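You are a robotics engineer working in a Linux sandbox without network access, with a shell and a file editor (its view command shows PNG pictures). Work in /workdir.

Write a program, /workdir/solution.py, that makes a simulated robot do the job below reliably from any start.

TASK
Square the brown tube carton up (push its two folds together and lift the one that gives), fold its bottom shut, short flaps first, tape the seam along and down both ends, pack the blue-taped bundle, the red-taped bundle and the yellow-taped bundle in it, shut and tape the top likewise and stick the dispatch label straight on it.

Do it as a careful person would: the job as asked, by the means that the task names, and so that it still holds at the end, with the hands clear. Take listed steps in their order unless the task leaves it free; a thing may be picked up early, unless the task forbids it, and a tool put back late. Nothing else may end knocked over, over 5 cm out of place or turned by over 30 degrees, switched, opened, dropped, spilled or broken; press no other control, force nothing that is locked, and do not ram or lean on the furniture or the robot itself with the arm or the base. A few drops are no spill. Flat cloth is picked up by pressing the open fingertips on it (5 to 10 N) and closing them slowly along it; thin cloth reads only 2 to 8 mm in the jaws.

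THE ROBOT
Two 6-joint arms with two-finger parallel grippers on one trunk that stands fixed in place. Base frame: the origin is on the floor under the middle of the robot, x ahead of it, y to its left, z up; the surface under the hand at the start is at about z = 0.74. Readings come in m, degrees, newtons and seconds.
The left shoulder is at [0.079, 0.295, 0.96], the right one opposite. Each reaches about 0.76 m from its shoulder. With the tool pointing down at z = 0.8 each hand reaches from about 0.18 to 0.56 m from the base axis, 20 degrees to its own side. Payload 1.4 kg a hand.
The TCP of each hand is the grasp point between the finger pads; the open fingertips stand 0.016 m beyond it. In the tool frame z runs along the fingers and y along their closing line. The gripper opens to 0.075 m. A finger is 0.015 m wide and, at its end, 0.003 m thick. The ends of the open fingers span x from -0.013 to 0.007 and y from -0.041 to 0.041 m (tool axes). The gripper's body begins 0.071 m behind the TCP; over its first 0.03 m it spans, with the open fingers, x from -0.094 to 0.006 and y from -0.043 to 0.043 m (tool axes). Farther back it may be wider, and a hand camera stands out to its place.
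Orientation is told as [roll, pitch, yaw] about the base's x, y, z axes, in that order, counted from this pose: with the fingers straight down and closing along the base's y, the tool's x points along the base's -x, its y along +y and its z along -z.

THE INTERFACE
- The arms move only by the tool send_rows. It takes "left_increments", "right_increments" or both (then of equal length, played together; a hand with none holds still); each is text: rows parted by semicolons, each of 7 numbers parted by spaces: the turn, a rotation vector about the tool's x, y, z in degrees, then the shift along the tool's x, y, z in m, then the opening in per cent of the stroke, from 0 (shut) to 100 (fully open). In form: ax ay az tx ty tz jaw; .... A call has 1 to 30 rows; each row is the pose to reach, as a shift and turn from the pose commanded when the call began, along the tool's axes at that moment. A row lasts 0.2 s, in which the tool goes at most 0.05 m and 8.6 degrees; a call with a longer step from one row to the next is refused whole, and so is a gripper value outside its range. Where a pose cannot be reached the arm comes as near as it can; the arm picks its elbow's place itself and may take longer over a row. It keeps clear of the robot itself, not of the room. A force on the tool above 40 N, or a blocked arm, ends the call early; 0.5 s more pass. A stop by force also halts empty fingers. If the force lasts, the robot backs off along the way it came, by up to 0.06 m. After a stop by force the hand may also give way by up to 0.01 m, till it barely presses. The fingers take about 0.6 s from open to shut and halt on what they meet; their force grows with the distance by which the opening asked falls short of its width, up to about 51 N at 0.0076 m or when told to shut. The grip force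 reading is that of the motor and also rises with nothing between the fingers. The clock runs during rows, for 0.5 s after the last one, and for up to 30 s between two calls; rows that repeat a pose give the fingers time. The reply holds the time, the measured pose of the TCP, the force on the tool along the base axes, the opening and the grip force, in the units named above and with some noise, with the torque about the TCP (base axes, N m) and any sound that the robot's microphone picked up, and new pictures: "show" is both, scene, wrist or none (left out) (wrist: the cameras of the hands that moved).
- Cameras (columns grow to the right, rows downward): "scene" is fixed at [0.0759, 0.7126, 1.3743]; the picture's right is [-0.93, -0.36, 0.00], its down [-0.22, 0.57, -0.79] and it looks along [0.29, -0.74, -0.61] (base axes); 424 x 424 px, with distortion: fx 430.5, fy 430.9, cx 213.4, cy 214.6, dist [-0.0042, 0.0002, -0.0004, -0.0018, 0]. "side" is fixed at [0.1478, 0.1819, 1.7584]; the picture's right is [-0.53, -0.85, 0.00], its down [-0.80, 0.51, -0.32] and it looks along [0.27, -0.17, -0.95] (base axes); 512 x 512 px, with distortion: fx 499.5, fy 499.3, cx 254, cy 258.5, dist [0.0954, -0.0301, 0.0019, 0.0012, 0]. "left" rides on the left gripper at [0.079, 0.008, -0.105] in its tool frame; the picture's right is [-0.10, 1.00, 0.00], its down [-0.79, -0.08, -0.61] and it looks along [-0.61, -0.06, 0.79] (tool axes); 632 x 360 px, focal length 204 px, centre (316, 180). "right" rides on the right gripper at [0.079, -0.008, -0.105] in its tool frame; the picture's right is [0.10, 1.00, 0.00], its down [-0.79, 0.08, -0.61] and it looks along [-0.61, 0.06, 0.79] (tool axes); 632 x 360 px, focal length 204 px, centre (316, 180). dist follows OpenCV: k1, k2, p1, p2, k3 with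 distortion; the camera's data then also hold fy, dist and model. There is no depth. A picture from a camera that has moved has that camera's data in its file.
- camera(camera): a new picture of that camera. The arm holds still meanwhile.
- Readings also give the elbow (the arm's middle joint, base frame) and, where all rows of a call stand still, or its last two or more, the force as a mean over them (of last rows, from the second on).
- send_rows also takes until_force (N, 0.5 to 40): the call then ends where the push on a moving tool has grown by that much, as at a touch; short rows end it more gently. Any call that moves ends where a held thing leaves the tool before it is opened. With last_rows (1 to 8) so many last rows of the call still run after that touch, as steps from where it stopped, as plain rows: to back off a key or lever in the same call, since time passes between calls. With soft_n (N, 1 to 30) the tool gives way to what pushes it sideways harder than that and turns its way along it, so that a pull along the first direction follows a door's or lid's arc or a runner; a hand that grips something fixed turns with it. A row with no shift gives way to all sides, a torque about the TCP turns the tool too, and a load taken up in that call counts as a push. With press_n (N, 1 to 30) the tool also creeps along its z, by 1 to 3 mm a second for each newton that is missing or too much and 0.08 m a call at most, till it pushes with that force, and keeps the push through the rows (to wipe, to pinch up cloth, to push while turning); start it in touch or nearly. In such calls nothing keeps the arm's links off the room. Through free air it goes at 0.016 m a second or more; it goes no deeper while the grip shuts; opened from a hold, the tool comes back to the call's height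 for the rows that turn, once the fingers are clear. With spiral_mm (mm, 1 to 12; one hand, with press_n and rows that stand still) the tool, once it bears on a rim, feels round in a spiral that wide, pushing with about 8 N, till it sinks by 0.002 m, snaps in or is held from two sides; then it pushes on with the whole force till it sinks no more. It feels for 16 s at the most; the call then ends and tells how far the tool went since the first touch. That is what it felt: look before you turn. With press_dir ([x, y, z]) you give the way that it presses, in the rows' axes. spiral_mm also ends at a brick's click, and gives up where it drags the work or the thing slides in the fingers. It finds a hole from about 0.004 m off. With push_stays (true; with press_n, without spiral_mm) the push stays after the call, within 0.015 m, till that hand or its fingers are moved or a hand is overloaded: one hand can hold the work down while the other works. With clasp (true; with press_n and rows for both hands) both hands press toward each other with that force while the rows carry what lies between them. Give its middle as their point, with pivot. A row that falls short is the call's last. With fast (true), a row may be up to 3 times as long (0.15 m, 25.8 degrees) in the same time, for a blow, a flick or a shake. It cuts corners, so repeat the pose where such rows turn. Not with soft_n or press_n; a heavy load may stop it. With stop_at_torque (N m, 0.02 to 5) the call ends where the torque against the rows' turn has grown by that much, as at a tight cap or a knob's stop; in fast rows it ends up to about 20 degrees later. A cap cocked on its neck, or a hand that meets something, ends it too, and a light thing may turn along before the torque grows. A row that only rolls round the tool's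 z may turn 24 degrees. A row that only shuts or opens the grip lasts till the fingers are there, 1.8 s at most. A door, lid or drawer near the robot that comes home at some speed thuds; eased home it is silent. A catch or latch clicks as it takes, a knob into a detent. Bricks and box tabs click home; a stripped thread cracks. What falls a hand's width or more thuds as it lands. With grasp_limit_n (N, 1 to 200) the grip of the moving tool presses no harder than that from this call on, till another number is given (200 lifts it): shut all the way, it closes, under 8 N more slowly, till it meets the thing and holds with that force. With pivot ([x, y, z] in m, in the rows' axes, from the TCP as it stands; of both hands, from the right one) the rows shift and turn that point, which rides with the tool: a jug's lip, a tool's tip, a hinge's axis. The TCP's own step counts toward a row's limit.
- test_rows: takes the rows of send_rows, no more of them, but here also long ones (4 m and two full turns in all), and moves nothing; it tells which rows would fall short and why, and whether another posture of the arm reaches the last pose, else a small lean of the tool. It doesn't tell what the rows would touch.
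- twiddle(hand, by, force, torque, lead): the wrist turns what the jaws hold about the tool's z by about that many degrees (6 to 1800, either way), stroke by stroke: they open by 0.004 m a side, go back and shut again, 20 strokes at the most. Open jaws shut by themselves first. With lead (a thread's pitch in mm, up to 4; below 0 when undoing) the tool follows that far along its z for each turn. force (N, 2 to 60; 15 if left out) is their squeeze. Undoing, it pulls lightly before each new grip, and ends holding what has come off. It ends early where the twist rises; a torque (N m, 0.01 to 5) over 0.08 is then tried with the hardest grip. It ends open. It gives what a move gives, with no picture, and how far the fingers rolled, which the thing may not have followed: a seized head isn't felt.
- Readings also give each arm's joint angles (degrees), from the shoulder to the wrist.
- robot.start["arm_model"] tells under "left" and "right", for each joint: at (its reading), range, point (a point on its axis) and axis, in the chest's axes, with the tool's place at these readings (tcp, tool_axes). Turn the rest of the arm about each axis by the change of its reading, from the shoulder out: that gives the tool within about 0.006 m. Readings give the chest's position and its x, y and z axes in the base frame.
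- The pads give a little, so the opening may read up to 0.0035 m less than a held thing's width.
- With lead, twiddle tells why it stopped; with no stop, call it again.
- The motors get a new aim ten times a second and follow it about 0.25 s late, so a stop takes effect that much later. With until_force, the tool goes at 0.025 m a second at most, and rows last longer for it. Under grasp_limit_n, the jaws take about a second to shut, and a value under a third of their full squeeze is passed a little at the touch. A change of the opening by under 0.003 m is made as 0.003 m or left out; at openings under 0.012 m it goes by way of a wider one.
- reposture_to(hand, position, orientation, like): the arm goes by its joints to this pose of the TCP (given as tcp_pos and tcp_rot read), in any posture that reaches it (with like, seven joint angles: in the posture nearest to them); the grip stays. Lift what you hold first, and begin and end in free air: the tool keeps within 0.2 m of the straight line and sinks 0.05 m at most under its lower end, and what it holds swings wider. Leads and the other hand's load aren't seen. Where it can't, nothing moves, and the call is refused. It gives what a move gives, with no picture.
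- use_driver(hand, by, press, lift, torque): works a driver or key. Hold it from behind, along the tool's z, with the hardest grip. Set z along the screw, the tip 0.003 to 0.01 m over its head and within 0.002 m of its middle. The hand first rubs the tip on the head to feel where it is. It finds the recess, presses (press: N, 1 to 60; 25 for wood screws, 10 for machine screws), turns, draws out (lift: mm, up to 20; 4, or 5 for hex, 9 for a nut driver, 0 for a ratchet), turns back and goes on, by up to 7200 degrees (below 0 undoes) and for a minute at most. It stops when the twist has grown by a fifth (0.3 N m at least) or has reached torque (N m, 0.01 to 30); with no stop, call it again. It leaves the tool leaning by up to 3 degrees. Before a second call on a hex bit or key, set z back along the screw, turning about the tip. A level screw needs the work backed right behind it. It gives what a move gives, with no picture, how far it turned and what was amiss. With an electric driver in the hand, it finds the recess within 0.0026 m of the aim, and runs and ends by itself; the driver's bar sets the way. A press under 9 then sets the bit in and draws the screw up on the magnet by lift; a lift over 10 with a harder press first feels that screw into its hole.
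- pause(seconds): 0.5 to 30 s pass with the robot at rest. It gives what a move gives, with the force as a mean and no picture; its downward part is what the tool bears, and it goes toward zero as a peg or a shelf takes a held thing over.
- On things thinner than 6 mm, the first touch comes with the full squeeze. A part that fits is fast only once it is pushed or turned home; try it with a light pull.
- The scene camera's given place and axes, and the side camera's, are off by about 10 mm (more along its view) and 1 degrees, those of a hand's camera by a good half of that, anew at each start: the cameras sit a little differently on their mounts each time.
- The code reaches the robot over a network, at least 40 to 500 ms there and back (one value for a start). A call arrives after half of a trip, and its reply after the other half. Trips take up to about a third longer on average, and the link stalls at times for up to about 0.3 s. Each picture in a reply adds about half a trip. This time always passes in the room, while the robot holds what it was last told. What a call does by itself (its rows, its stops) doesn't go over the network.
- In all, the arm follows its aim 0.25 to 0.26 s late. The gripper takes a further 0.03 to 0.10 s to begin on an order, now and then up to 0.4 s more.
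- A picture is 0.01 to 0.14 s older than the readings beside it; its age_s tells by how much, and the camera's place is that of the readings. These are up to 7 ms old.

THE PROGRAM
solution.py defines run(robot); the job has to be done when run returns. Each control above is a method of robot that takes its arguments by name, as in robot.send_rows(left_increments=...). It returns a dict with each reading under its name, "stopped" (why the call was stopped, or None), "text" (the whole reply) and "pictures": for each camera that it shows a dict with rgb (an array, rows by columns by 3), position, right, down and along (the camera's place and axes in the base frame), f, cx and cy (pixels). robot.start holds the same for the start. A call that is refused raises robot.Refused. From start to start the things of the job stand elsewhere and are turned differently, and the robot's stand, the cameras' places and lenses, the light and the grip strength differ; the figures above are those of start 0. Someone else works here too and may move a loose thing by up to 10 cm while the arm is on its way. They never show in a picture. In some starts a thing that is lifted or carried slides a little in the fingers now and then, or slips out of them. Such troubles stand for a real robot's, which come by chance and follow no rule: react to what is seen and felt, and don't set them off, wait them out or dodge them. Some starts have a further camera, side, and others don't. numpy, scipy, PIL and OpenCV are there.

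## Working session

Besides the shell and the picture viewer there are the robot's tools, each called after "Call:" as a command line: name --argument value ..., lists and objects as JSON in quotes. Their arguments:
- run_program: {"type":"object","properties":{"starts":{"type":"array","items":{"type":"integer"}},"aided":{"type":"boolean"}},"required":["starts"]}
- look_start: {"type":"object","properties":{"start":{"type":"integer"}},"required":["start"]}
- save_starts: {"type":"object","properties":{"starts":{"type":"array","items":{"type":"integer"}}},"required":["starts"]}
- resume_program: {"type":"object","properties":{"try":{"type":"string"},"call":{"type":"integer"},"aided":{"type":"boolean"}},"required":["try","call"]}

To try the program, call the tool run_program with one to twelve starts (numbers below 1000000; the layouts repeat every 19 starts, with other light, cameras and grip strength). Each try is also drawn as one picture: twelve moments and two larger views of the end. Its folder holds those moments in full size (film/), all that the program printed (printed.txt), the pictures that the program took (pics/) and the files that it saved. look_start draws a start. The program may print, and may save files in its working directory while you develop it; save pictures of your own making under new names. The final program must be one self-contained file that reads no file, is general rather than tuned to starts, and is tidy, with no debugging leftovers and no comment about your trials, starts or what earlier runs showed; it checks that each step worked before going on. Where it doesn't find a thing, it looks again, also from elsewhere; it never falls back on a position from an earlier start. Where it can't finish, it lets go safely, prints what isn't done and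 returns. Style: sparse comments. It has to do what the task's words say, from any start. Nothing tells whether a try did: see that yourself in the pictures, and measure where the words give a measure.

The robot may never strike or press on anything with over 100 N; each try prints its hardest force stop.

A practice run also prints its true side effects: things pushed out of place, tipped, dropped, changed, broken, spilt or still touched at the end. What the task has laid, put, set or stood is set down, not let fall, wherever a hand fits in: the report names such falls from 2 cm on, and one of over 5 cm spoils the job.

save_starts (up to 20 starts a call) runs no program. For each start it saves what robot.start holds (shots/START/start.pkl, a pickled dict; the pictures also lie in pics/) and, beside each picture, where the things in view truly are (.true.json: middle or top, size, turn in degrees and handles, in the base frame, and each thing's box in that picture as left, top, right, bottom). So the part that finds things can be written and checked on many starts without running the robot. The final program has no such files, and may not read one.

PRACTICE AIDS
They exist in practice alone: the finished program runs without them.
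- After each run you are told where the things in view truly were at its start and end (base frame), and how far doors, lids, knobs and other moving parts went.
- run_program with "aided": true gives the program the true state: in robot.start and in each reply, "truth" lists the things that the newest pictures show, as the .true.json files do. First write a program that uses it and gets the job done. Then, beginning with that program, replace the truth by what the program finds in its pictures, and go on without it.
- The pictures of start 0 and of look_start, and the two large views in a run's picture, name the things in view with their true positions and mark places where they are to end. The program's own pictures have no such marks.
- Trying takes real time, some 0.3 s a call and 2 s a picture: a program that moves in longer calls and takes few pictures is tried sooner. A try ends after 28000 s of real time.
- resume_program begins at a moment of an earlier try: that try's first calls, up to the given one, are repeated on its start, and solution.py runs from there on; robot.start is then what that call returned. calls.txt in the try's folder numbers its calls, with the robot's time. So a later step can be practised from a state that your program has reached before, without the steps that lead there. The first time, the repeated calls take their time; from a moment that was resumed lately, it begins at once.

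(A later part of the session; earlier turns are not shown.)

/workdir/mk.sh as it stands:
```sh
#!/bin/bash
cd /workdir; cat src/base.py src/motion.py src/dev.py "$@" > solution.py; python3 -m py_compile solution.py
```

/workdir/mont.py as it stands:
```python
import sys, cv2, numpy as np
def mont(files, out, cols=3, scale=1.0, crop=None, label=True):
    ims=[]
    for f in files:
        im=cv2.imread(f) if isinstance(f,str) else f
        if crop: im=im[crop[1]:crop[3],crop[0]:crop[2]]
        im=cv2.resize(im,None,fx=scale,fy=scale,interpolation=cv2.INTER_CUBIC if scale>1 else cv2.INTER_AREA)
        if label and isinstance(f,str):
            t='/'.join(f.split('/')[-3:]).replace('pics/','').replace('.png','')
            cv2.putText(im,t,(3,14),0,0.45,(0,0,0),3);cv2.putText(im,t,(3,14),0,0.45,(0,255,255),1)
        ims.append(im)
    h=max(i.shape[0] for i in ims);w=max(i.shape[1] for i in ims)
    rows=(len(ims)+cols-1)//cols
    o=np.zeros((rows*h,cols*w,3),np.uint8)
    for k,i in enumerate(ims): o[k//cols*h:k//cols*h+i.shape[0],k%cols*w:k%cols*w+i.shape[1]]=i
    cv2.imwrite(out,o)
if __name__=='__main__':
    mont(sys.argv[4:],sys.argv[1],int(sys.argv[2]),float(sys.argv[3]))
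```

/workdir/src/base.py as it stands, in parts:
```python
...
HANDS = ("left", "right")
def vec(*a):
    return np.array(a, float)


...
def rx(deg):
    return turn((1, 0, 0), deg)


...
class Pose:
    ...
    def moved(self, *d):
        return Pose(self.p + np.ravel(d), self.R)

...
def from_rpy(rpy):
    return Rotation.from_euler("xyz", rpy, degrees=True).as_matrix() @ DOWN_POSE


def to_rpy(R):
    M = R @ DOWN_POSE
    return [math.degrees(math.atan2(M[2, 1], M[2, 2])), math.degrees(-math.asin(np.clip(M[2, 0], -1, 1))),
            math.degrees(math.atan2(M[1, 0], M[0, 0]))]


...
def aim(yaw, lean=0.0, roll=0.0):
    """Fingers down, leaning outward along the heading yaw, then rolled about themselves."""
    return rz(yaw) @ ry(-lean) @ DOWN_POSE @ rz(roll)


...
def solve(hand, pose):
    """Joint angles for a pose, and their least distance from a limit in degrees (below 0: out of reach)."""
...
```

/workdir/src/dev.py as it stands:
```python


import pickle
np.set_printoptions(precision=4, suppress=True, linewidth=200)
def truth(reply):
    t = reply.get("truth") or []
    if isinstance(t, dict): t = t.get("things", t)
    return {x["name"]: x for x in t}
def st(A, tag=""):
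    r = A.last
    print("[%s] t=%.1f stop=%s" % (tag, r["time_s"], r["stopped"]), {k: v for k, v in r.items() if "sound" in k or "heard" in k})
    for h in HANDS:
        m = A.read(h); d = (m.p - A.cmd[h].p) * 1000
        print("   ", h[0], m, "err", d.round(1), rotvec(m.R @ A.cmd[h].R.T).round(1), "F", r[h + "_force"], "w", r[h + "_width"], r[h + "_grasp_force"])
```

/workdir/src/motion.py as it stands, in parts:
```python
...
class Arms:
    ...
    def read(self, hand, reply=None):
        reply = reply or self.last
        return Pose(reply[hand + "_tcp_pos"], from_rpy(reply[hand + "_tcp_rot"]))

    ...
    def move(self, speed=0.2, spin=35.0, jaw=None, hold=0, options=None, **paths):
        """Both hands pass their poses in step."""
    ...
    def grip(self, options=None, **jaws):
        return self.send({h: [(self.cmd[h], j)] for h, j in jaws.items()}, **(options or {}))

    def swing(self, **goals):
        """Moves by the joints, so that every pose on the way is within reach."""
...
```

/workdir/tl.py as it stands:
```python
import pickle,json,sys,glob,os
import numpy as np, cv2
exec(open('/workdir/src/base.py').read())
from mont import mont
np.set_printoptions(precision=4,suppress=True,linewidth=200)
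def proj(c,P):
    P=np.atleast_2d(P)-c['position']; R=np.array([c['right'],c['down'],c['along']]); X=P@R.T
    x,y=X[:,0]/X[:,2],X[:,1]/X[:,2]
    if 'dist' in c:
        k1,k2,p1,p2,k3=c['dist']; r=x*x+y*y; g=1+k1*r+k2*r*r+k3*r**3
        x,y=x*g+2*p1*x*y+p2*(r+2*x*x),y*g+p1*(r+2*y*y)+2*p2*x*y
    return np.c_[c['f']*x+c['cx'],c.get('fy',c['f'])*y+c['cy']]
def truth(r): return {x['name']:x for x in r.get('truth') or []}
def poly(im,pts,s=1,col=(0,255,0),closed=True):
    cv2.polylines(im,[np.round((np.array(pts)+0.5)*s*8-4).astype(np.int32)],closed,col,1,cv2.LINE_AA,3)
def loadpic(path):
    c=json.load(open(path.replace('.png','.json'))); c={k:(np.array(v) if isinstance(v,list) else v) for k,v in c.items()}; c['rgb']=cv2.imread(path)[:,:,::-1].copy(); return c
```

View /workdir/v/a.png

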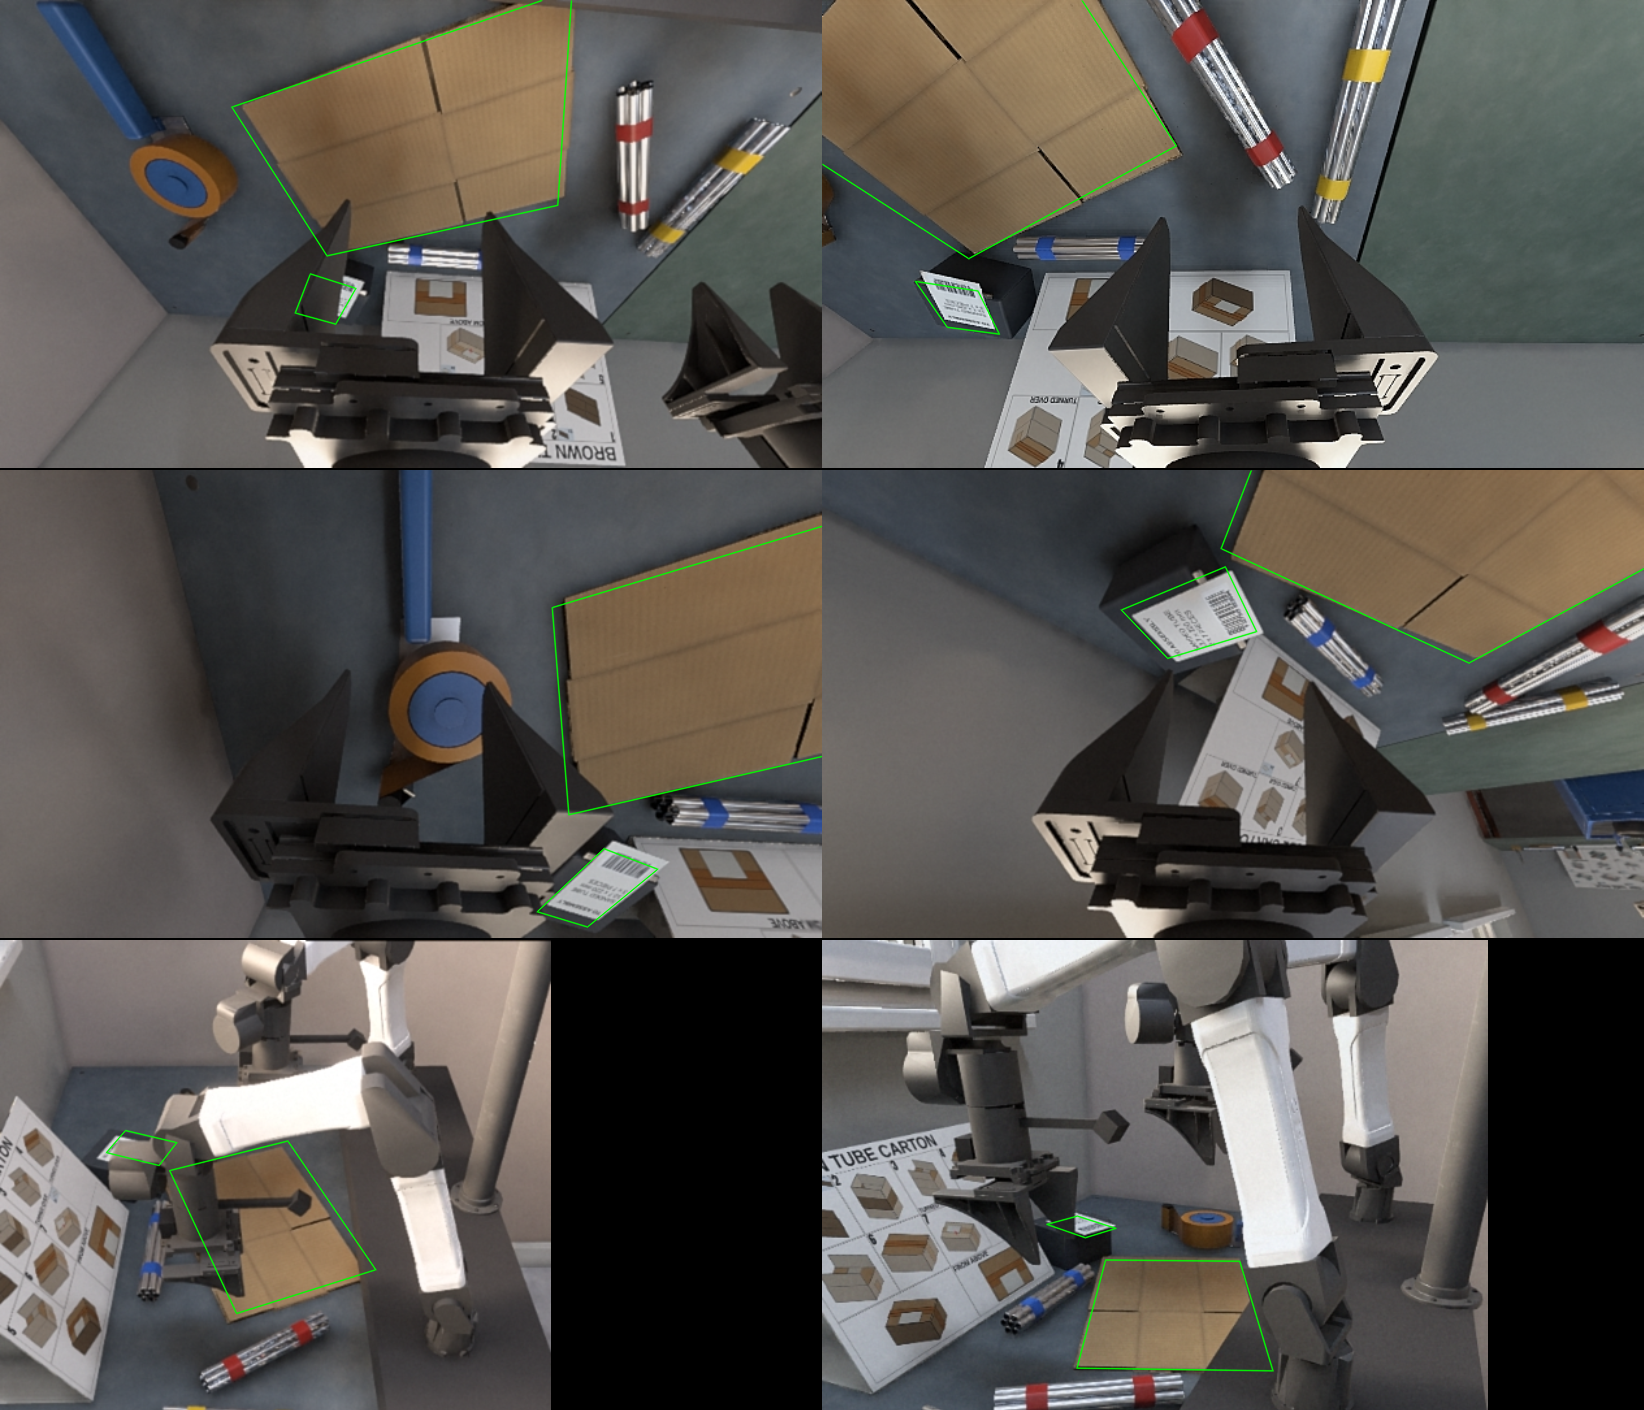

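```bash
cd /workdir; cat >> src/dev.py <<'E'
def tr(A, cams=("scene", "side"), tag=""):
    T = {}
    for c in cams:
        T.update(truth(A.robot.camera(camera=c)))
    c = T.get("brown tube carton")
    print("   TRUTH", tag, c and (c["centre"], c["yaw"], c["tilt"]), T.get("brown tube carton inside", {}).get("top"),
          {n[18:].replace(" flap", ""): t["now"] for n, t in T.items() if "now" in t})
    for n, t in T.items():
        if not any(k in n for k in ("carton", "leaflet", "bundle", "feeder", "label", "gun")): print("      ", t)
    return T
def chk(h, *poses):
    for g in poses:
        q, m = solve(h, g)
        if m < 1: print("UNREACHABLE", h, g, q.round(0), round(m, 1))
E
cat > exp/e2.py <<'E'

def run(robot):
    A = Arms(robot)
    log = []
    def shot(h):
        r = robot.camera(camera=h); r['A'] = dict(A.last); r['A'].pop('pictures', None); log.append(r); return r
    L = Pose((0.36,0.13,1.0), aim(-90, 45))
    chk('left', L)
    A.swing(left=L, right=Pose((0.33,-0.05,0.93), aim(0)))
    st(A); shot('left')
    A.grip(right=0); shot('left'); shot('right')
    A.swing(right=Pose((0.36,-0.08,0.93), aim(90))); shot('left')
    A.grip(right=100); shot('left')
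    A.swing(right=Pose((0.36,-0.08,0.93), aim(-70))); shot('left')
    pickle.dump(log, open('log.pkl','wb'))
    # square up
    A.grip(left=0, right=0)
    L = Pose((0.36,0.045,0.85), aim(0)); R = Pose((0.36,-0.39,0.85), aim(0))
    A.swing(left=L, right=R)
    L = L.moved(0,0,-0.091); R = R.moved(0,0,-0.091)
    chk('left', L); chk('right', R)
    A.move(left=L, right=R, speed=0.1); st(A, 'down'); tr(A); shot('right'); shot('left')
    A.move(left=L.moved(0,-0.01,0), right=R.moved(0,0.022,0), speed=0.03); st(A, 'in'); tr(A); shot('right')
    B = vec(0.36,-0.21,0.742)
    def arc(a, r=0.157): return Pose(B + vec(0,-r*math.cos(math.radians(a)), r*math.sin(math.radians(a))+0.012), aim(0))
    A.move(right=[arc(a) for a in range(5,31,5)], speed=0.05); st(A,'30'); tr(A); shot('right')
E
./mk.sh exp/e2.py
```

```text
(no output)
```

Call:
run_program --starts '[17]' --aided true

```text
start 17: the program ran to its end; ended at 27 s after 26 calls; force stops 0; side effects: tube carton left is still touched; picture: runs/004_start17/film.png
truly, at the start (base frame, m): brown tube carton middle [0.36, -0.09, 0.742], turned -90.0 degrees; blue-taped bundle middle [0.376, 0.097, 0.758], turned -97.0 degrees; brown tube carton inside top [0.315, -0.09, 0.823], turned -90.0 degrees; red-taped bundle middle [0.348, 0.184, 0.758], turned 96.0 degrees; yellow-taped bundle middle [0.426, 0.324, 0.758], turned 135.0 degrees; dispatch label middle [0.585, -0.3, 0.815], turned -90.0 degrees; brown tube carton front bottom flap middle [0.269, -0.09, 0.742], turned to 0.0 degrees (shut 90.0, open 0.0); brown tube carton left bottom flap middle [0.273, -0.05, 0.748], turned to 0.0 degrees (shut 90.0, open 0.0); brown tube carton left wall middle [0.36, -0.05, 0.748],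 turned to 2.0 degrees (shut 90.0, open 0.0); brown tube carton back bottom flap middle [0.269, -0.25, 0.751], turned to 0.0 degrees (shut 90.0, open 0.0); brown tube carton back wall middle [0.36, -0.25, 0.751], turned to 178.0 degrees (shut 90.0, open 0.0); brown tube carton right bottom flap middle [0.272, -0.29, 0.745], turned to -0.0 degrees (shut 90.0, open 0.0); brown tube carton front top flap middle [0.451, -0.09, 0.742], turned to 0.0 degrees (shut 90.0, open 0.0); brown tube carton left top flap middle [0.447, -0.05, 0.748], turned to 0.0 degrees (shut 90.0, open 0.0); brown tube carton right wall middle [0.36, -0.29, 0.745], turned to 2.0 degrees (shut 90.0, open 0.0); brown tube carton back top flap middle [0.451, -0.25, 0.751], turned to 0.0 degrees (shut 90.0, open 0.0)
truly, at the end (base frame, m): brown tube carton middle [0.36, -0.086, 0.742], turned -90.0 degrees; blue-taped bundle middle [0.376, 0.097, 0.758], turned -97.0 degrees; brown tube carton inside top [0.316, -0.086, 0.823], turned -90.0 degrees; red-taped bundle middle [0.348, 0.184, 0.758], turned 96.0 degrees; yellow-taped bundle middle [0.426, 0.324, 0.758], turned 135.0 degrees; dispatch label middle [0.585, -0.3, 0.815], turned -90.0 degrees; brown tube carton left wall middle [0.36, -0.046, 0.748], turned to 2.0 degrees (shut 90.0, open 0.0); brown tube carton right wall middle [0.36, -0.286, 0.745], turned to 2.0 degrees (shut 90.0, open 0.0); brown tube carton left top flap middle [0.448, -0.046, 0.748], turned to 0.0 degrees (shut 90.0, open 0.0); brown tube carton left bottom flap middle [0.273, -0.046, 0.748], turned to 0.0 degrees (shut 90.0, open 0.0); brown tube carton back wall middle [0.36, -0.246, 0.751], turned to 178.0 degrees (shut 90.0, open 0.0); brown tube carton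 right bottom flap middle [0.272, -0.286, 0.745], turned to -0.0 degrees (shut 90.0, open 0.0); brown tube carton right top flap middle [0.447, -0.286, 0.745], turned to -0.0 degrees (shut 90.0, open 0.0); brown tube carton front top flap middle [0.452, -0.086, 0.742], turned to 0.0 degrees (shut 90.0, open 0.0); brown tube carton front bottom flap middle [0.269, -0.086, 0.742], turned to 0.0 degrees (shut 90.0, open 0.0); brown tube carton back bottom flap middle [0.269, -0.246, 0.751], turned to 0.0 degrees (shut 90.0, open 0.0)
truly, parts that move: brown tube carton front bottom flap turns from 90 (shut) to 0 (open) degrees: 0 at the start, 0 to 0 on the way, 0 at the end; brown tube carton left bottom flap turns from 90 (shut) to 0 (open) degrees: 0 at the start, 0 to 0 on the way, 0 at the end; brown tube carton left wall turns from 90 (shut) to 0 (open) degrees: 2 at the start, 2 to 2 on the way, 2 at the end; brown tube carton back bottom flap turns from 90 (shut) to 0 (open) degrees: 0 at the start, 0 to 0 on the way, 0 at the end; brown tube carton back wall turns from 90 (shut) to 0 (open) degrees: 178 at the start, 178 to 178 on the way, 178 at the end; brown tube carton right bottom flap turns from 90 (shut) to 0 (open) degrees: -0 at the start, -0 to -0 on the way, -0 at the end; brown tube carton front top flap turns from 90 (shut) to 0 (open) degrees: 0 at the start, 0 to 0 on the way, 0 at the end; brown tube carton left top flap turns from 90 (shut) to 0 (open) degrees: 0 at the start, 0 to 0 on the way, 0 at the end
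[] t=3.4 stop=None {}
    l (0.3598 0.1301 0.9990 | -0.5 -44.4 -89.7) err [-0.2  0.1 -1. ] [ 0.6  0.4 -0.1] F [2.4, -0.5, 0.7] w 0.0749 0.0
    r (0.3280 -0.0513 0.9311 | -0.1 0.3 0.1) err [-2.  -1.3  1.1] [-0.1  0.3  0.1] F [-1.8, -2.6, -0.7] w 0.0749 0.0
[down] t=21.0 stop=None {}
    l (0.3616 0.0442 0.7619 | -0.3 -0.2 -0.0) err [ 1.6 -0.8  2.9] [-0.3 -0.2 -0. ] F [-2.2, 1.6, 1.4] w 0.0 39.6
    r (0.3617 -0.3912 0.7610 | -0.2 -0.2 0.0) err [ 1.7 -1.2  2. ] [-0.2 -0.2 -0. ] F [-0.4, 0.2, 1.7] w 0.0 31.2
   TRUTH  ([0.36, -0.09, 0.742], -90.0, 0) [0.315, -0.09, 0.823] {'left wall': 2.0, 'right wall': 2.0, 'left top': 0.0, 'left bottom': 0.0, 'right bottom': -0.0, 'back wall': 178.0, 'front top': 0.0, 'front bottom': 0.0, 'back top': 0.0}
[in] t=23.0 stop=None {}
    l (0.3603 0.0351 0.7608 | -0.3 -0.2 -0.2) err [0.3 0.1 1.8] [-0.3 -0.2 -0.2] F [-1.0, 1.5, 0.6] w 0.0 39.3
    r (0.3596 -0.3702 0.7576 | -0.1 0.3 0.2) err [-0.4 -2.2 -1.4] [-0.1  0.3  0.2] F [0.8, -0.7, -0.8] w 0.0 31.2
   TRUTH  ([0.36, -0.087, 0.742], -90.0, 0) None {'left wall': 2.0, 'right wall': 2.0, 'left top': 0.0, 'left bottom': 0.0, 'right bottom': -0.0, 'back wall': 178.0, 'front top': 0.0, 'back top': 0.0, 'back bottom': 0.0, 'front bottom': 0.0}
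[30] t=26.2 stop=None {}
    l (0.3602 0.0355 0.7608 | -0.2 -0.2 -0.2) err [0.2 0.5 1.8] [-0.2 -0.2 -0.2] F [-0.8, 1.1, 1.1] w 0.0 39.1
    r (0.3584 -0.3470 0.8300 | -0.1 0.5 0.2) err [-1.6 -1.  -2.5] [-0.1  0.5  0.2] F [-0.4, 0.0, -1.8] w 0.0 31.0
   TRUTH  ([0.36, -0.086, 0.742], -90.0, 0) [0.316, -0.086, 0.823] {'left wall': 2.0, 'right wall': 2.0, 'left top': 0.0, 'left bottom': 0.0, 'back wall': 178.0, 'right bottom': -0.0, 'right top': -0.0, 'front top': 0.0, 'front bottom': 0.0, 'back bottom': 0.0}
```

```bash
cd /workdir; python3 - <<'E'
from tl import *
log=pickle.load(open('runs/004_start17/log.pkl','rb'))
ims=[]
for r in log:
    (n,c),=r['pictures'].items()
    if n!='left': continue
    im=(255*(c['rgb'][:,:,::-1]/255.)**0.6).astype('uint8')
    s=3
    im=cv2.resize(im,None,fx=s,fy=s,interpolation=cv2.INTER_CUBIC)
    T=Pose(r['A']['right_tcp_pos'],from_rpy(r['A']['right_tcp_rot']))
    for ax,col in zip(np.eye(3),((0,0,255),(0,255,0),(255,0,0))):
        poly(im,proj(c,T@np.array([[0,0,0],ax*0.016])),s,col,False)
    poly(im,proj(c,T@np.array([[-.094,-.043,-.071],[.006,-.043,-.071],[.006,.043,-.071],[-.094,.043,-.071]])),s,(0,255,255))
    ims.append(im[0:640,600:1300])
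mont(ims,'v/a.png',3,0.85)
E
```

```text
(no output)
```

View /workdir/v/a.png

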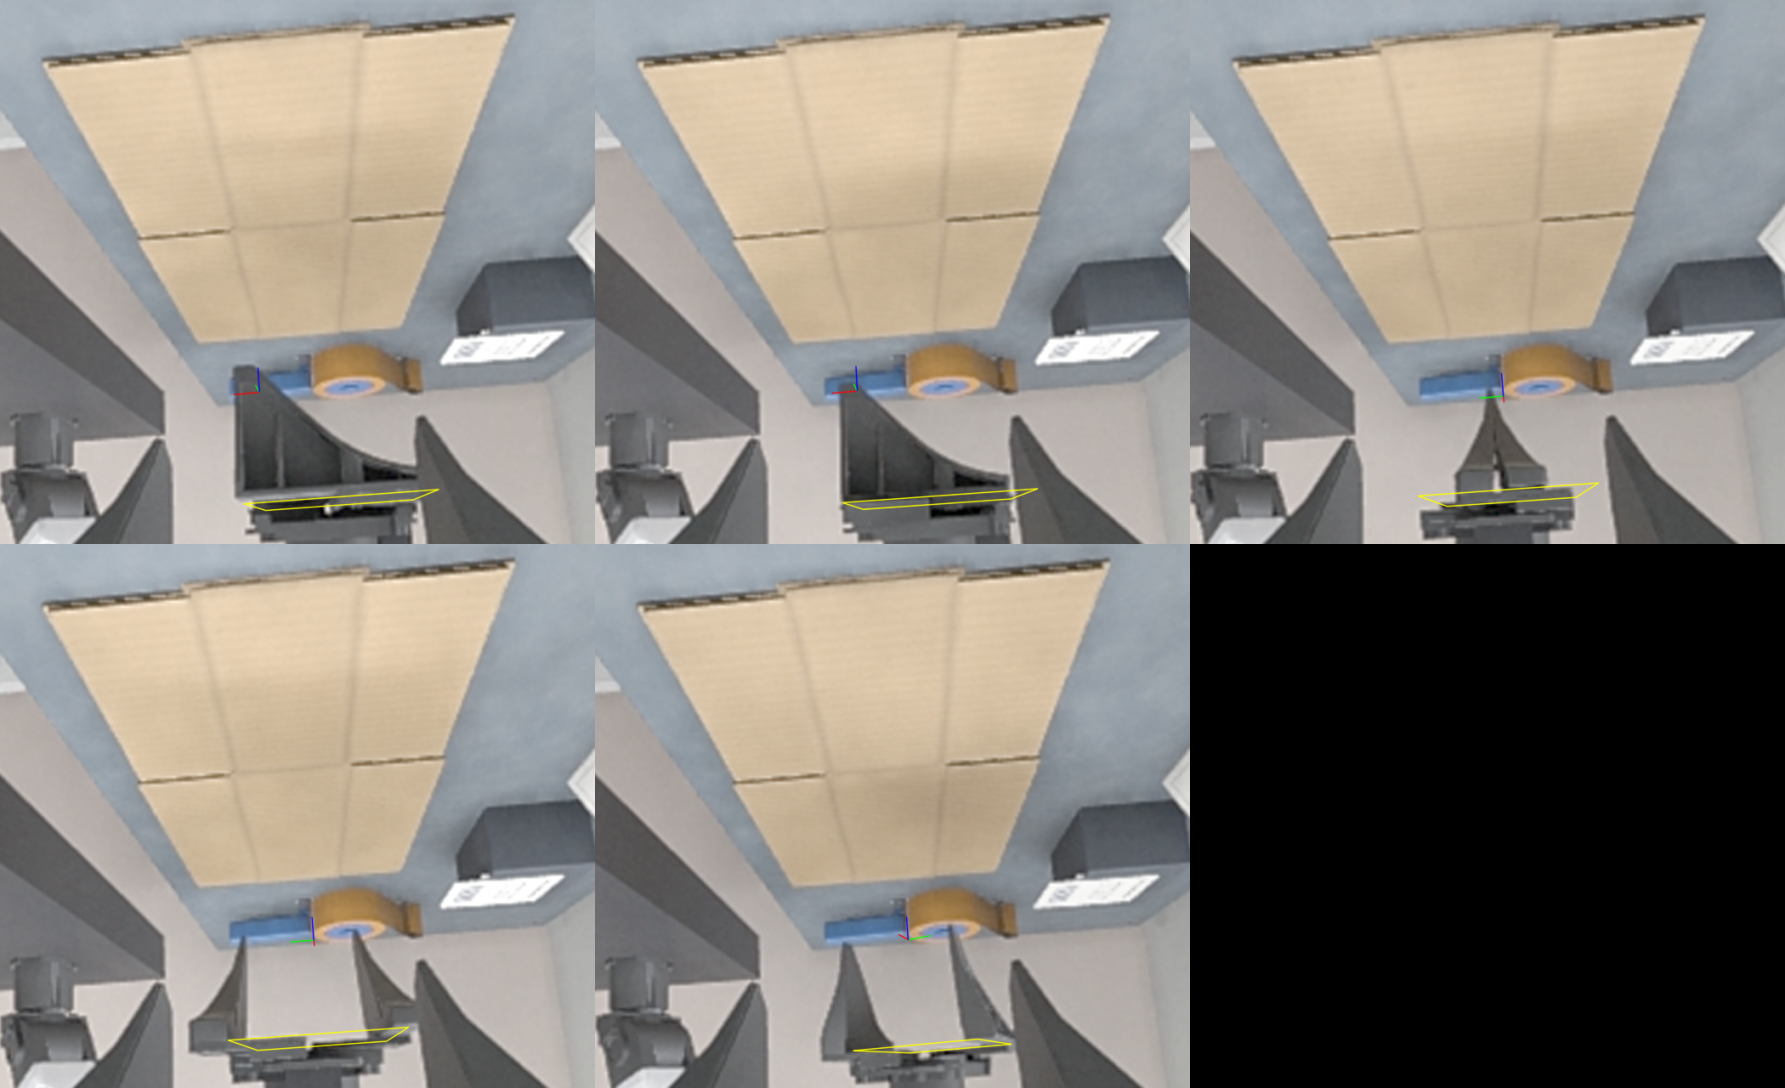

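```bash
cd /workdir; cat runs/004_start17/calls.txt | tr '\n' ';'; cat > exp/e3.py <<'E'

def run(robot):
    A = Arms(robot)
    A.jaw = dict(left=0, right=0)
    L = A.cmd['left']; R = A.cmd['right']
    A.move(left=L.moved(0,-0.004,-0.002), right=R.moved(0,0.012,0), speed=0.03); st(A, 'in')
    B = vec(0.36,-0.21,0.742)
    def arc(a, r=0.146): return Pose(B + vec(0,-r*math.cos(math.radians(a)), r*math.sin(math.radians(a))+0.015), aim(0))
    A.move(right=[arc(a) for a in range(2,15,3)], speed=0.03); st(A,'14'); tr(A, ('scene',))
    A.move(right=[arc(a,0.15) for a in range(20,46,5)], speed=0.05); st(A,'45'); tr(A, ('scene',))
    A.move(right=[arc(a,0.15) for a in range(50,91,5)], speed=0.05); st(A,'90'); tr(A, ('scene','side'))
E
./mk.sh exp/e3.py
```

```text
1 3.4 s send_rows;2 3.5 s camera;3 4.7 s send_rows;4 4.8 s camera;5 5.0 s camera;6 8.0 s send_rows;7 8.1 s camera;8 9.4 s send_rows;9 9.5 s camera;10 14.3 s send_rows;11 14.4 s camera;12 15.7 s send_rows;13 19.4 s send_rows;14 21.0 s send_rows;15 21.1 s camera;16 21.2 s camera;17 21.4 s camera;18 21.5 s camera;19 23.0 s send_rows;20 23.1 s camera;21 23.2 s camera;22 23.4 s camera;23 26.2 s send_rows;24 26.3 s camera;25 26.5 s camera;26 26.6 s camera;
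```

Call:
resume_program --try "004_start17" --call 19 --aided true

```text
start 17: the program ran to its end; ended at 34 s after 8 calls; force stops 0; side effects: tube carton left is still touched; picture: runs/005_start17/film.png
truly, at the start (base frame, m): brown tube carton middle [0.36, -0.09, 0.742], turned -90.0 degrees; blue-taped bundle middle [0.376, 0.097, 0.758], turned -97.0 degrees; brown tube carton inside top [0.315, -0.09, 0.823], turned -90.0 degrees; red-taped bundle middle [0.348, 0.184, 0.758], turned 96.0 degrees; yellow-taped bundle middle [0.426, 0.324, 0.758], turned 135.0 degrees; dispatch label middle [0.585, -0.3, 0.815], turned -90.0 degrees; brown tube carton front bottom flap middle [0.269, -0.09, 0.742], turned to 0.0 degrees (shut 90.0, open 0.0); brown tube carton left bottom flap middle [0.273, -0.05, 0.748], turned to 0.0 degrees (shut 90.0, open 0.0); brown tube carton left wall middle [0.36, -0.05, 0.748], turned to 2.0 degrees (shut 90.0, open 0.0); brown tube carton back bottom flap middle [0.269, -0.25, 0.751], turned to 0.0 degrees (shut 90.0, open 0.0); brown tube carton back wall middle [0.36, -0.25, 0.751], turned to 178.0 degrees (shut 90.0, open 0.0); brown tube carton right bottom flap middle [0.272, -0.29, 0.745], turned to -0.0 degrees (shut 90.0, open 0.0); brown tube carton front top flap middle [0.451, -0.09, 0.742], turned to 0.0 degrees (shut 90.0, open 0.0); brown tube carton left top flap middle [0.447, -0.05, 0.748], turned to 0.0 degrees (shut 90.0, open 0.0); brown tube carton right wall middle [0.36, -0.29, 0.745], turned to 2.0 degrees (shut 90.0, open 0.0); brown tube carton back top flap middle [0.451, -0.25, 0.751], turned to 0.0 degrees (shut 90.0, open 0.0)
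truly, at the end (base frame, m): brown tube carton middle [0.36, -0.081, 0.742], turned -90.0 degrees; blue-taped bundle middle [0.376, 0.097, 0.758], turned -97.0 degrees; brown tube carton inside top [0.316, -0.082, 0.823], turned -90.0 degrees; red-taped bundle middle [0.348, 0.184, 0.758], turned 96.0 degrees; yellow-taped bundle middle [0.426, 0.324, 0.758], turned 135.0 degrees; dispatch label middle [0.585, -0.3, 0.815], turned -90.0 degrees; brown tube carton left wall middle [0.36, -0.041, 0.748], turned to 2.0 degrees (shut 90.0, open 0.0); brown tube carton left top flap middle [0.447, -0.041, 0.748], turned to 0.1 degrees (shut 90.0, open 0.0); brown tube carton left bottom flap middle [0.272, -0.042, 0.748], turned to 0.1 degrees (shut 90.0, open 0.0); brown tube carton front top flap middle [0.451, -0.081, 0.742], turned to 0.0 degrees (shut 90.0, open 0.0); brown tube carton front bottom flap middle [0.269, -0.082, 0.742], turned to 0.0 degrees (shut 90.0, open 0.0); brown tube carton back wall middle [0.361, -0.241, 0.751], turned to 178.0 degrees (shut 90.0, open 0.0); brown tube carton right wall middle [0.361, -0.282, 0.745], turned to 2.0 degrees (shut 90.0, open 0.0); brown tube carton back bottom flap middle [0.27, -0.242, 0.751], turned to 0.4 degrees (shut 90.0, open 0.0); brown tube carton back top flap middle [0.452, -0.241, 0.751], turned to 0.4 degrees (shut 90.0, open 0.0); brown tube carton right bottom flap middle [0.274, -0.282, 0.744], turned to -0.1 degrees (shut 90.0, open 0.0)
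truly, parts that move: brown tube carton front bottom flap turns from 90 (shut) to 0 (open) degrees: 0 at the start, 0 to 0 on the way, 0 at the end; brown tube carton left bottom flap turns from 90 (shut) to 0 (open) degrees: 0 at the start, 0 to 0.1 on the way, 0.1 at the end; brown tube carton left wall turns from 90 (shut) to 0 (open) degrees: 2 at the start, 2 to 2 on the way, 2 at the end; brown tube carton back bottom flap turns from 90 (shut) to 0 (open) degrees: 0 at the start, 0 to 0.4 on the way, 0.4 at the end; brown tube carton back wall turns from 90 (shut) to 0 (open) degrees: 178 at the start, 178 to 178 on the way, 178 at the end; brown tube carton right bottom flap turns from 90 (shut) to 0 (open) degrees: -0 at the start, -0.1 to -0 on the way, -0.1 at the end; brown tube carton front top flap turns from 90 (shut) to 0 (open) degrees: 0 at the start, 0 to 0 on the way, 0 at the end; brown tube carton left top flap turns from 90 (shut) to 0 (open) degrees: 0 at the start, 0 to 0.1 on the way, 0.1 at the end
[in] t=24.0 stop=None {}
    l (0.3592 0.0380 0.7603 | 1.1 0.5 -0.1) err [-1.1  6.8  1.6] [1.4 0.7 0.1] F [-2.3, 2.5, 2.5] w 0.0 39.1
    r (0.3616 -0.3643 0.7583 | -1.6 -0.0 0.3) err [ 1.8 -6.3  0.6] [-1.5 -0.3  0.1] F [4.4, -4.1, -1.9] w 0.0 30.7
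[14] t=26.4 stop=None {}
    l (0.3589 0.0399 0.7603 | 1.7 0.4 -0.2) err [-1.4  8.7  1.6] [ 2.   0.6 -0. ] F [-1.4, 4.3, 1.0] w 0.0 39.2
    r (0.3597 -0.3596 0.7908 | -2.0 -0.4 0.1) err [-0.3 -7.9 -1.5] [-2.  -0.4  0.1] F [0.1, -2.8, -2.0] w 0.0 30.9
   TRUTH  ([0.36, -0.081, 0.75], -90.0, 4) [0.315, -0.075, 0.831] {'left wall': 2.0, 'right wall': 2.0, 'left top': 0.0, 'left bottom': 0.0, 'right bottom': -0.0, 'back wall': 178.0, 'front top': 0.0, 'front bottom': 0.0, 'back bottom': 0.0}
[45] t=29.5 stop=None {}
    l (0.3598 0.0395 0.7602 | 1.6 0.1 -0.2) err [-0.5  8.3  1.5] [1.9 0.3 0. ] F [-1.4, 1.9, -0.1] w 0.0 39.2
    r (0.3578 -0.3170 0.8614 | -0.9 0.2 -0.1) err [-2.2 -0.9 -1.7] [-0.9  0.2 -0.1] F [-0.2, -0.3, -2.4] w 0.0 31.0
   TRUTH  ([0.36, -0.081, 0.742], -90.0, 0) [0.316, -0.081, 0.823] {'left wall': 2.0, 'left top': 0.1, 'left bottom': 0.1, 'right wall': 2.0, 'back wall': 178.0, 'right bottom': -0.1, 'front top': 0.0, 'right top': -0.1, 'front bottom': 0.0, 'back bottom': 0.4}
[90] t=33.9 stop=None {}
    l (0.3598 0.0391 0.7601 | 1.6 0.1 -0.2) err [-0.5  7.9  1.4] [1.9 0.3 0. ] F [-0.6, 2.5, 1.2] w 0.0 39.6
    r (0.3597 -0.2104 0.9078 | -0.5 -0.7 -0.1) err [-0.3 -0.4  0.8] [-0.5 -0.7 -0.1] F [-3.2, -1.0, -1.1] w 0.0 31.3
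   TRUTH  ([0.36, -0.081, 0.742], -90.0, 0) [0.316, -0.082, 0.823] {'left wall': 2.0, 'left top': 0.1, 'left bottom': 0.1, 'front top': 0.0, 'front bottom': 0.0, 'back wall': 178.0, 'right wall': 2.0, 'back bottom': 0.4, 'back top': 0.4, 'right bottom': -0.1}
```

```bash
cd /workdir; cat > exp/e3.py <<'E'

def run(robot):
    A = Arms(robot)
    A.jaw = dict(left=0, right=0)
    L = Pose((0.36,0.046,0.757), rx(-25)@aim(0)); R = Pose((0.36,-0.384,0.757), rx(25)@aim(0))
    chk('left', L); chk('right', R)
    A.move(left=L, right=R, speed=0.03, spin=15); st(A, 'in')
    for k in range(1,7):
        d = 0.009*k
        A.move(left=L.moved(0,-d,0), right=R.moved(0,d,0), speed=0.03); st(A, 'in %d'%k); T = tr(A, ('scene',))
        if T['brown tube carton left wall']['now'] > 20: break
    tr(A, ('left','right'))
E
./mk.sh exp/e3.py
```

```text
(no output)
```

Call:
resume_program --try "004_start17" --call 14 --aided true

```text
start 17: the program ran to its end; ended at 31 s after 15 calls; force stops 0; side effects: tube carton is still touched; tube carton right is still touched; picture: runs/006_start17/film.png
truly, at the start (base frame, m): brown tube carton middle [0.36, -0.09, 0.742], turned -90.0 degrees; blue-taped bundle middle [0.376, 0.097, 0.758], turned -97.0 degrees; brown tube carton inside top [0.315, -0.09, 0.823], turned -90.0 degrees; red-taped bundle middle [0.348, 0.184, 0.758], turned 96.0 degrees; yellow-taped bundle middle [0.426, 0.324, 0.758], turned 135.0 degrees; dispatch label middle [0.585, -0.3, 0.815], turned -90.0 degrees; brown tube carton front bottom flap middle [0.269, -0.09, 0.742], turned to 0.0 degrees (shut 90.0, open 0.0); brown tube carton left bottom flap middle [0.273, -0.05, 0.748], turned to 0.0 degrees (shut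 90.0, open 0.0); brown tube carton left wall middle [0.36, -0.05, 0.748], turned to 2.0 degrees (shut 90.0, open 0.0); brown tube carton back bottom flap middle [0.269, -0.25, 0.751], turned to 0.0 degrees (shut 90.0, open 0.0); brown tube carton back wall middle [0.36, -0.25, 0.751], turned to 178.0 degrees (shut 90.0, open 0.0); brown tube carton right bottom flap middle [0.272, -0.29, 0.745], turned to -0.0 degrees (shut 90.0, open 0.0); brown tube carton front top flap middle [0.451, -0.09, 0.742], turned to 0.0 degrees (shut 90.0, open 0.0); brown tube carton left top flap middle [0.447, -0.05, 0.748], turned to 0.0 degrees (shut 90.0, open 0.0); brown tube carton right wall middle [0.36, -0.29, 0.745], turned to 2.0 degrees (shut 90.0, open 0.0); brown tube carton back top flap middle [0.451, -0.25, 0.751], turned to 0.0 degrees (shut 90.0, open 0.0)
truly, at the end (base frame, m): brown tube carton middle [0.361, -0.089, 0.742], turned -89.0 degrees; blue-taped bundle middle [0.376, 0.097, 0.758], turned -97.0 degrees; brown tube carton inside top [0.317, -0.089, 0.823], turned -89.0 degrees; red-taped bundle middle [0.348, 0.184, 0.758], turned 96.0 degrees; yellow-taped bundle middle [0.426, 0.324, 0.758], turned 135.0 degrees; dispatch label middle [0.585, -0.3, 0.815], turned -90.0 degrees; brown tube carton left wall middle [0.361, -0.049, 0.748], turned to 2.0 degrees (shut 90.0, open 0.0); brown tube carton right wall middle [0.363, -0.289, 0.744], turned to 2.0 degrees (shut 90.0, open 0.0); brown tube carton left bottom flap middle [0.273, -0.05, 0.748], turned to 0.0 degrees (shut 90.0, open 0.0); brown tube carton left top flap middle [0.448, -0.048, 0.748], turned to 0.0 degrees (shut 90.0, open 0.0); brown tube carton right bottom flap middle [0.276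, -0.29, 0.744], turned to -0.0 degrees (shut 90.0, open 0.0); brown tube carton back wall middle [0.363, -0.249, 0.751], turned to 178.0 degrees (shut 90.0, open 0.0); blue tape gun middle [0.393, -0.498, 0.769], turned 5.0 degrees; brown tube carton back top flap middle [0.454, -0.248, 0.751], turned to 0.0 degrees (shut 90.0, open 0.0); brown tube carton front bottom flap middle [0.27, -0.09, 0.742], turned to 0.0 degrees (shut 90.0, open 0.0); brown tube carton back bottom flap middle [0.272, -0.25, 0.751], turned to 0.0 degrees (shut 90.0, open 0.0)
truly, parts that move: brown tube carton front bottom flap turns from 90 (shut) to 0 (open) degrees: 0 at the start, 0 to 0 on the way, 0 at the end; brown tube carton left bottom flap turns from 90 (shut) to 0 (open) degrees: 0 at the start, 0 to 0 on the way, 0 at the end; brown tube carton left wall turns from 90 (shut) to 0 (open) degrees: 2 at the start, 2 to 2 on the way, 2 at the end; brown tube carton back bottom flap turns from 90 (shut) to 0 (open) degrees: 0 at the start, 0 to 0 on the way, 0 at the end; brown tube carton back wall turns from 90 (shut) to 0 (open) degrees: 178 at the start, 178 to 178 on the way, 178 at the end; brown tube carton right bottom flap turns from 90 (shut) to 0 (open) degrees: -0 at the start, -0 to -0 on the way, -0 at the end; brown tube carton front top flap turns from 90 (shut) to 0 (open) degrees: 0 at the start, 0 to 0 on the way, 0 at the end; brown tube carton left top flap turns from 90 (shut) to 0 (open) degrees: 0 at the start, 0 to 0 on the way, 0 at the end
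w 0.0 30.9
   TRUTH  ([0.36, -0.089, 0.742], -90.0, 0) [0.315, -0.089, 0.823] {'left wall': 2.0, 'left bottom': 0.0, 'right bottom': -0.0, 'left top': 0.0, 'back wall': 178.0, 'back top': 0.0, 'front bottom': 0.0, 'back bottom': 0.0, 'front top': 0.0}
[in 3] t=26.7 stop=None {}
    l (0.3583 0.0357 0.7567 | -22.4 0.8 0.6) err [-1.7 16.7 -0.3] [2.6 0.8 0.6] F [-1.8, 7.0, 5.5] w 0.0 39.1
    r (0.3607 -0.3728 0.7552 | 22.8 -0.7 0.3) err [  0.7 -15.8  -1.8] [-2.2 -0.7  0.3] F [0.7, -6.2, 2.0] w 0.0 31.2
   TRUTH  ([0.36, -0.089, 0.742], -90.0, 0) [0.316, -0.089, 0.823] {'left wall': 2.0, 'left bottom': 0.0, 'right bottom': -0.0, 'left top': 0.0, 'back wall': 178.0, 'back top': 0.0, 'front bottom': 0.0, 'back bottom': 0.0, 'front top': 0.0}
[in 4] t=27.8 stop=None {}
    l (0.3582 0.0346 0.7570 | -20.7 1.2 0.9) err [-1.8 24.6  0. ] [4.3 1.2 0.9] F [-1.4, 9.0, 6.7] w 0.0 39.3
    r (0.3614 -0.3719 0.7551 | 21.1 -0.9 0.5) err [  1.4 -23.9  -1.9] [-3.9 -0.9  0.5] F [0.4, -8.9, 2.4] w 0.0 31.3
   TRUTH  ([0.36, -0.089, 0.742], -90.0, 0) [0.316, -0.089, 0.823] {'left wall': 2.0, 'left bottom': 0.0, 'left top': 0.0, 'right bottom': -0.0, 'back wall': 178.0, 'back top': 0.0, 'front bottom': 0.0, 'back bottom': 0.0, 'front top': 0.0}
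[in 5] t=29.0 stop=None {}
    l (0.3581 0.0334 0.7572 | -19.1 1.4 1.1) err [-1.9 32.4  0.2] [5.9 1.5 1. ] F [0.6, 11.0, 8.2] w 0.0 39.0
    r (0.3622 -0.3711 0.7553 | 19.3 -1.1 0.6) err [  2.2 -32.1  -1.7] [-5.7 -1.1  0.5] F [-1.3, -10.7, 5.4] w 0.0 30.7
   TRUTH  ([0.361, -0.089, 0.742], -90.0, 0) [0.316, -0.089, 0.823] {'left wall': 2.0, 'left bottom': 0.0, 'left top': 0.0, 'right bottom': -0.0, 'back wall': 178.0, 'back top': 0.0, 'front bottom': 0.0, 'back bottom': 0.0, 'front top': 0.0}
[in 6] t=30.1 stop=None {}
    l (0.3581 0.0329 0.7573 | -17.4 1.6 1.2) err [-1.9 40.9  0.3] [7.6 1.7 1.1] F [-0.8, 12.7, 9.3] w 0.0 39.0
    r (0.3643 -0.3700 0.7554 | 17.4 -1.6 0.8) err [  4.3 -40.   -1.6] [-7.6 -1.7  0.7] F [-0.3, -12.7, 5.5] w 0.0 30.6
   TRUTH  ([0.361, -0.089, 0.742], -89.0, 0) [0.317, -0.089, 0.823] {'left wall': 2.0, 'left bottom': 0.0, 'left top': 0.0, 'right bottom': -0.0, 'back wall': 178.0, 'back top': 0.0, 'front bottom': 0.0, 'back bottom': 0.0, 'front top': 0.0}
   TRUTH  ([0.361, -0.089, 0.742], -89.0, 0) [0.317, -0.089, 0.823] {'left wall': 2.0, 'left bottom': 0.0, 'left top': 0.0, 'right bottom': -0.0, 'back wall': 178.0, 'back top': 0.0, 'front bottom': 0.0, 'back bottom': 0.0, 'front top': 0.0, 'right wall': 2.0}
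```

```bash
cd /workdir; cat runs/006_start17/calls.txt | tail -12 | tr '\n' ';'; cat >> src/dev.py <<'E'
def tr(A, cams=("scene", "side"), tag=""):
    T = {}
    for c in cams:
        T.update(truth(A.robot.camera(camera=c)))
    c = T.get("brown tube carton")
    ab = lambda n: "".join(w[0] for w in n[18:].replace(" flap", "").replace("back", "kack").split())
    print("   T", tag, c and (c["centre"], c["yaw"], c["tilt"]), T.get("brown tube carton inside", {}).get("top"),
          " ".join("%s=%.0f" % (ab(n), t["now"]) for n, t in sorted(T.items()) if "now" in t))
    for n, t in T.items():
        if not any(k in n for k in ("carton", "leaflet", "bundle", "feeder", "label", "gun")): print("      ", t)
    return T
def st(A, tag="", hands=HANDS):
    r = A.last
    print("[%s] t=%.0f %s" % (tag, r["time_s"], r["stopped"] or ""), [l for l in r["text"].split("\n") if "sound" in l or "hear" in l] or "")
    for h in hands:
        m = A.read(h); d = (m.p - A.cmd[h].p) * 1000
        print("   %s (%.3f %.3f %.3f|%.0f %.0f %.0f) e[%.0f %.0f %.0f] F[%.0f %.0f %.0f] w%.1f" % (h[0], *m.p, *to_rpy(m.R), *d, *r[h + "_force"], r[h + "_width"]*1000))
E
cat > exp/e3.py <<'E'

def run(robot):
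    A = Arms(robot)
    A.jaw = dict(left=0, right=0)
    L = Pose((0.36,0.046-0.054,0.757), rx(-25)@aim(0)); R = Pose((0.36,-0.384+0.054,0.757), rx(25)@aim(0))
    A.cmd = dict(left=L, right=R)
    for k in range(1,7):
        d = 0.012*k
        A.move(right=R.moved(0,0,d), speed=0.03); st(A, 'up %d'%k); T = tr(A, ('scene',))
E
./mk.sh exp/e3.py
```

```text
18 25.5 s send_rows;19 25.6 s camera;20 26.7 s send_rows;21 26.8 s camera;22 27.8 s send_rows;23 27.9 s camera;24 29.0 s send_rows;25 29.1 s camera;26 30.1 s send_rows;27 30.2 s camera;28 30.4 s camera;29 30.5 s camera;
```

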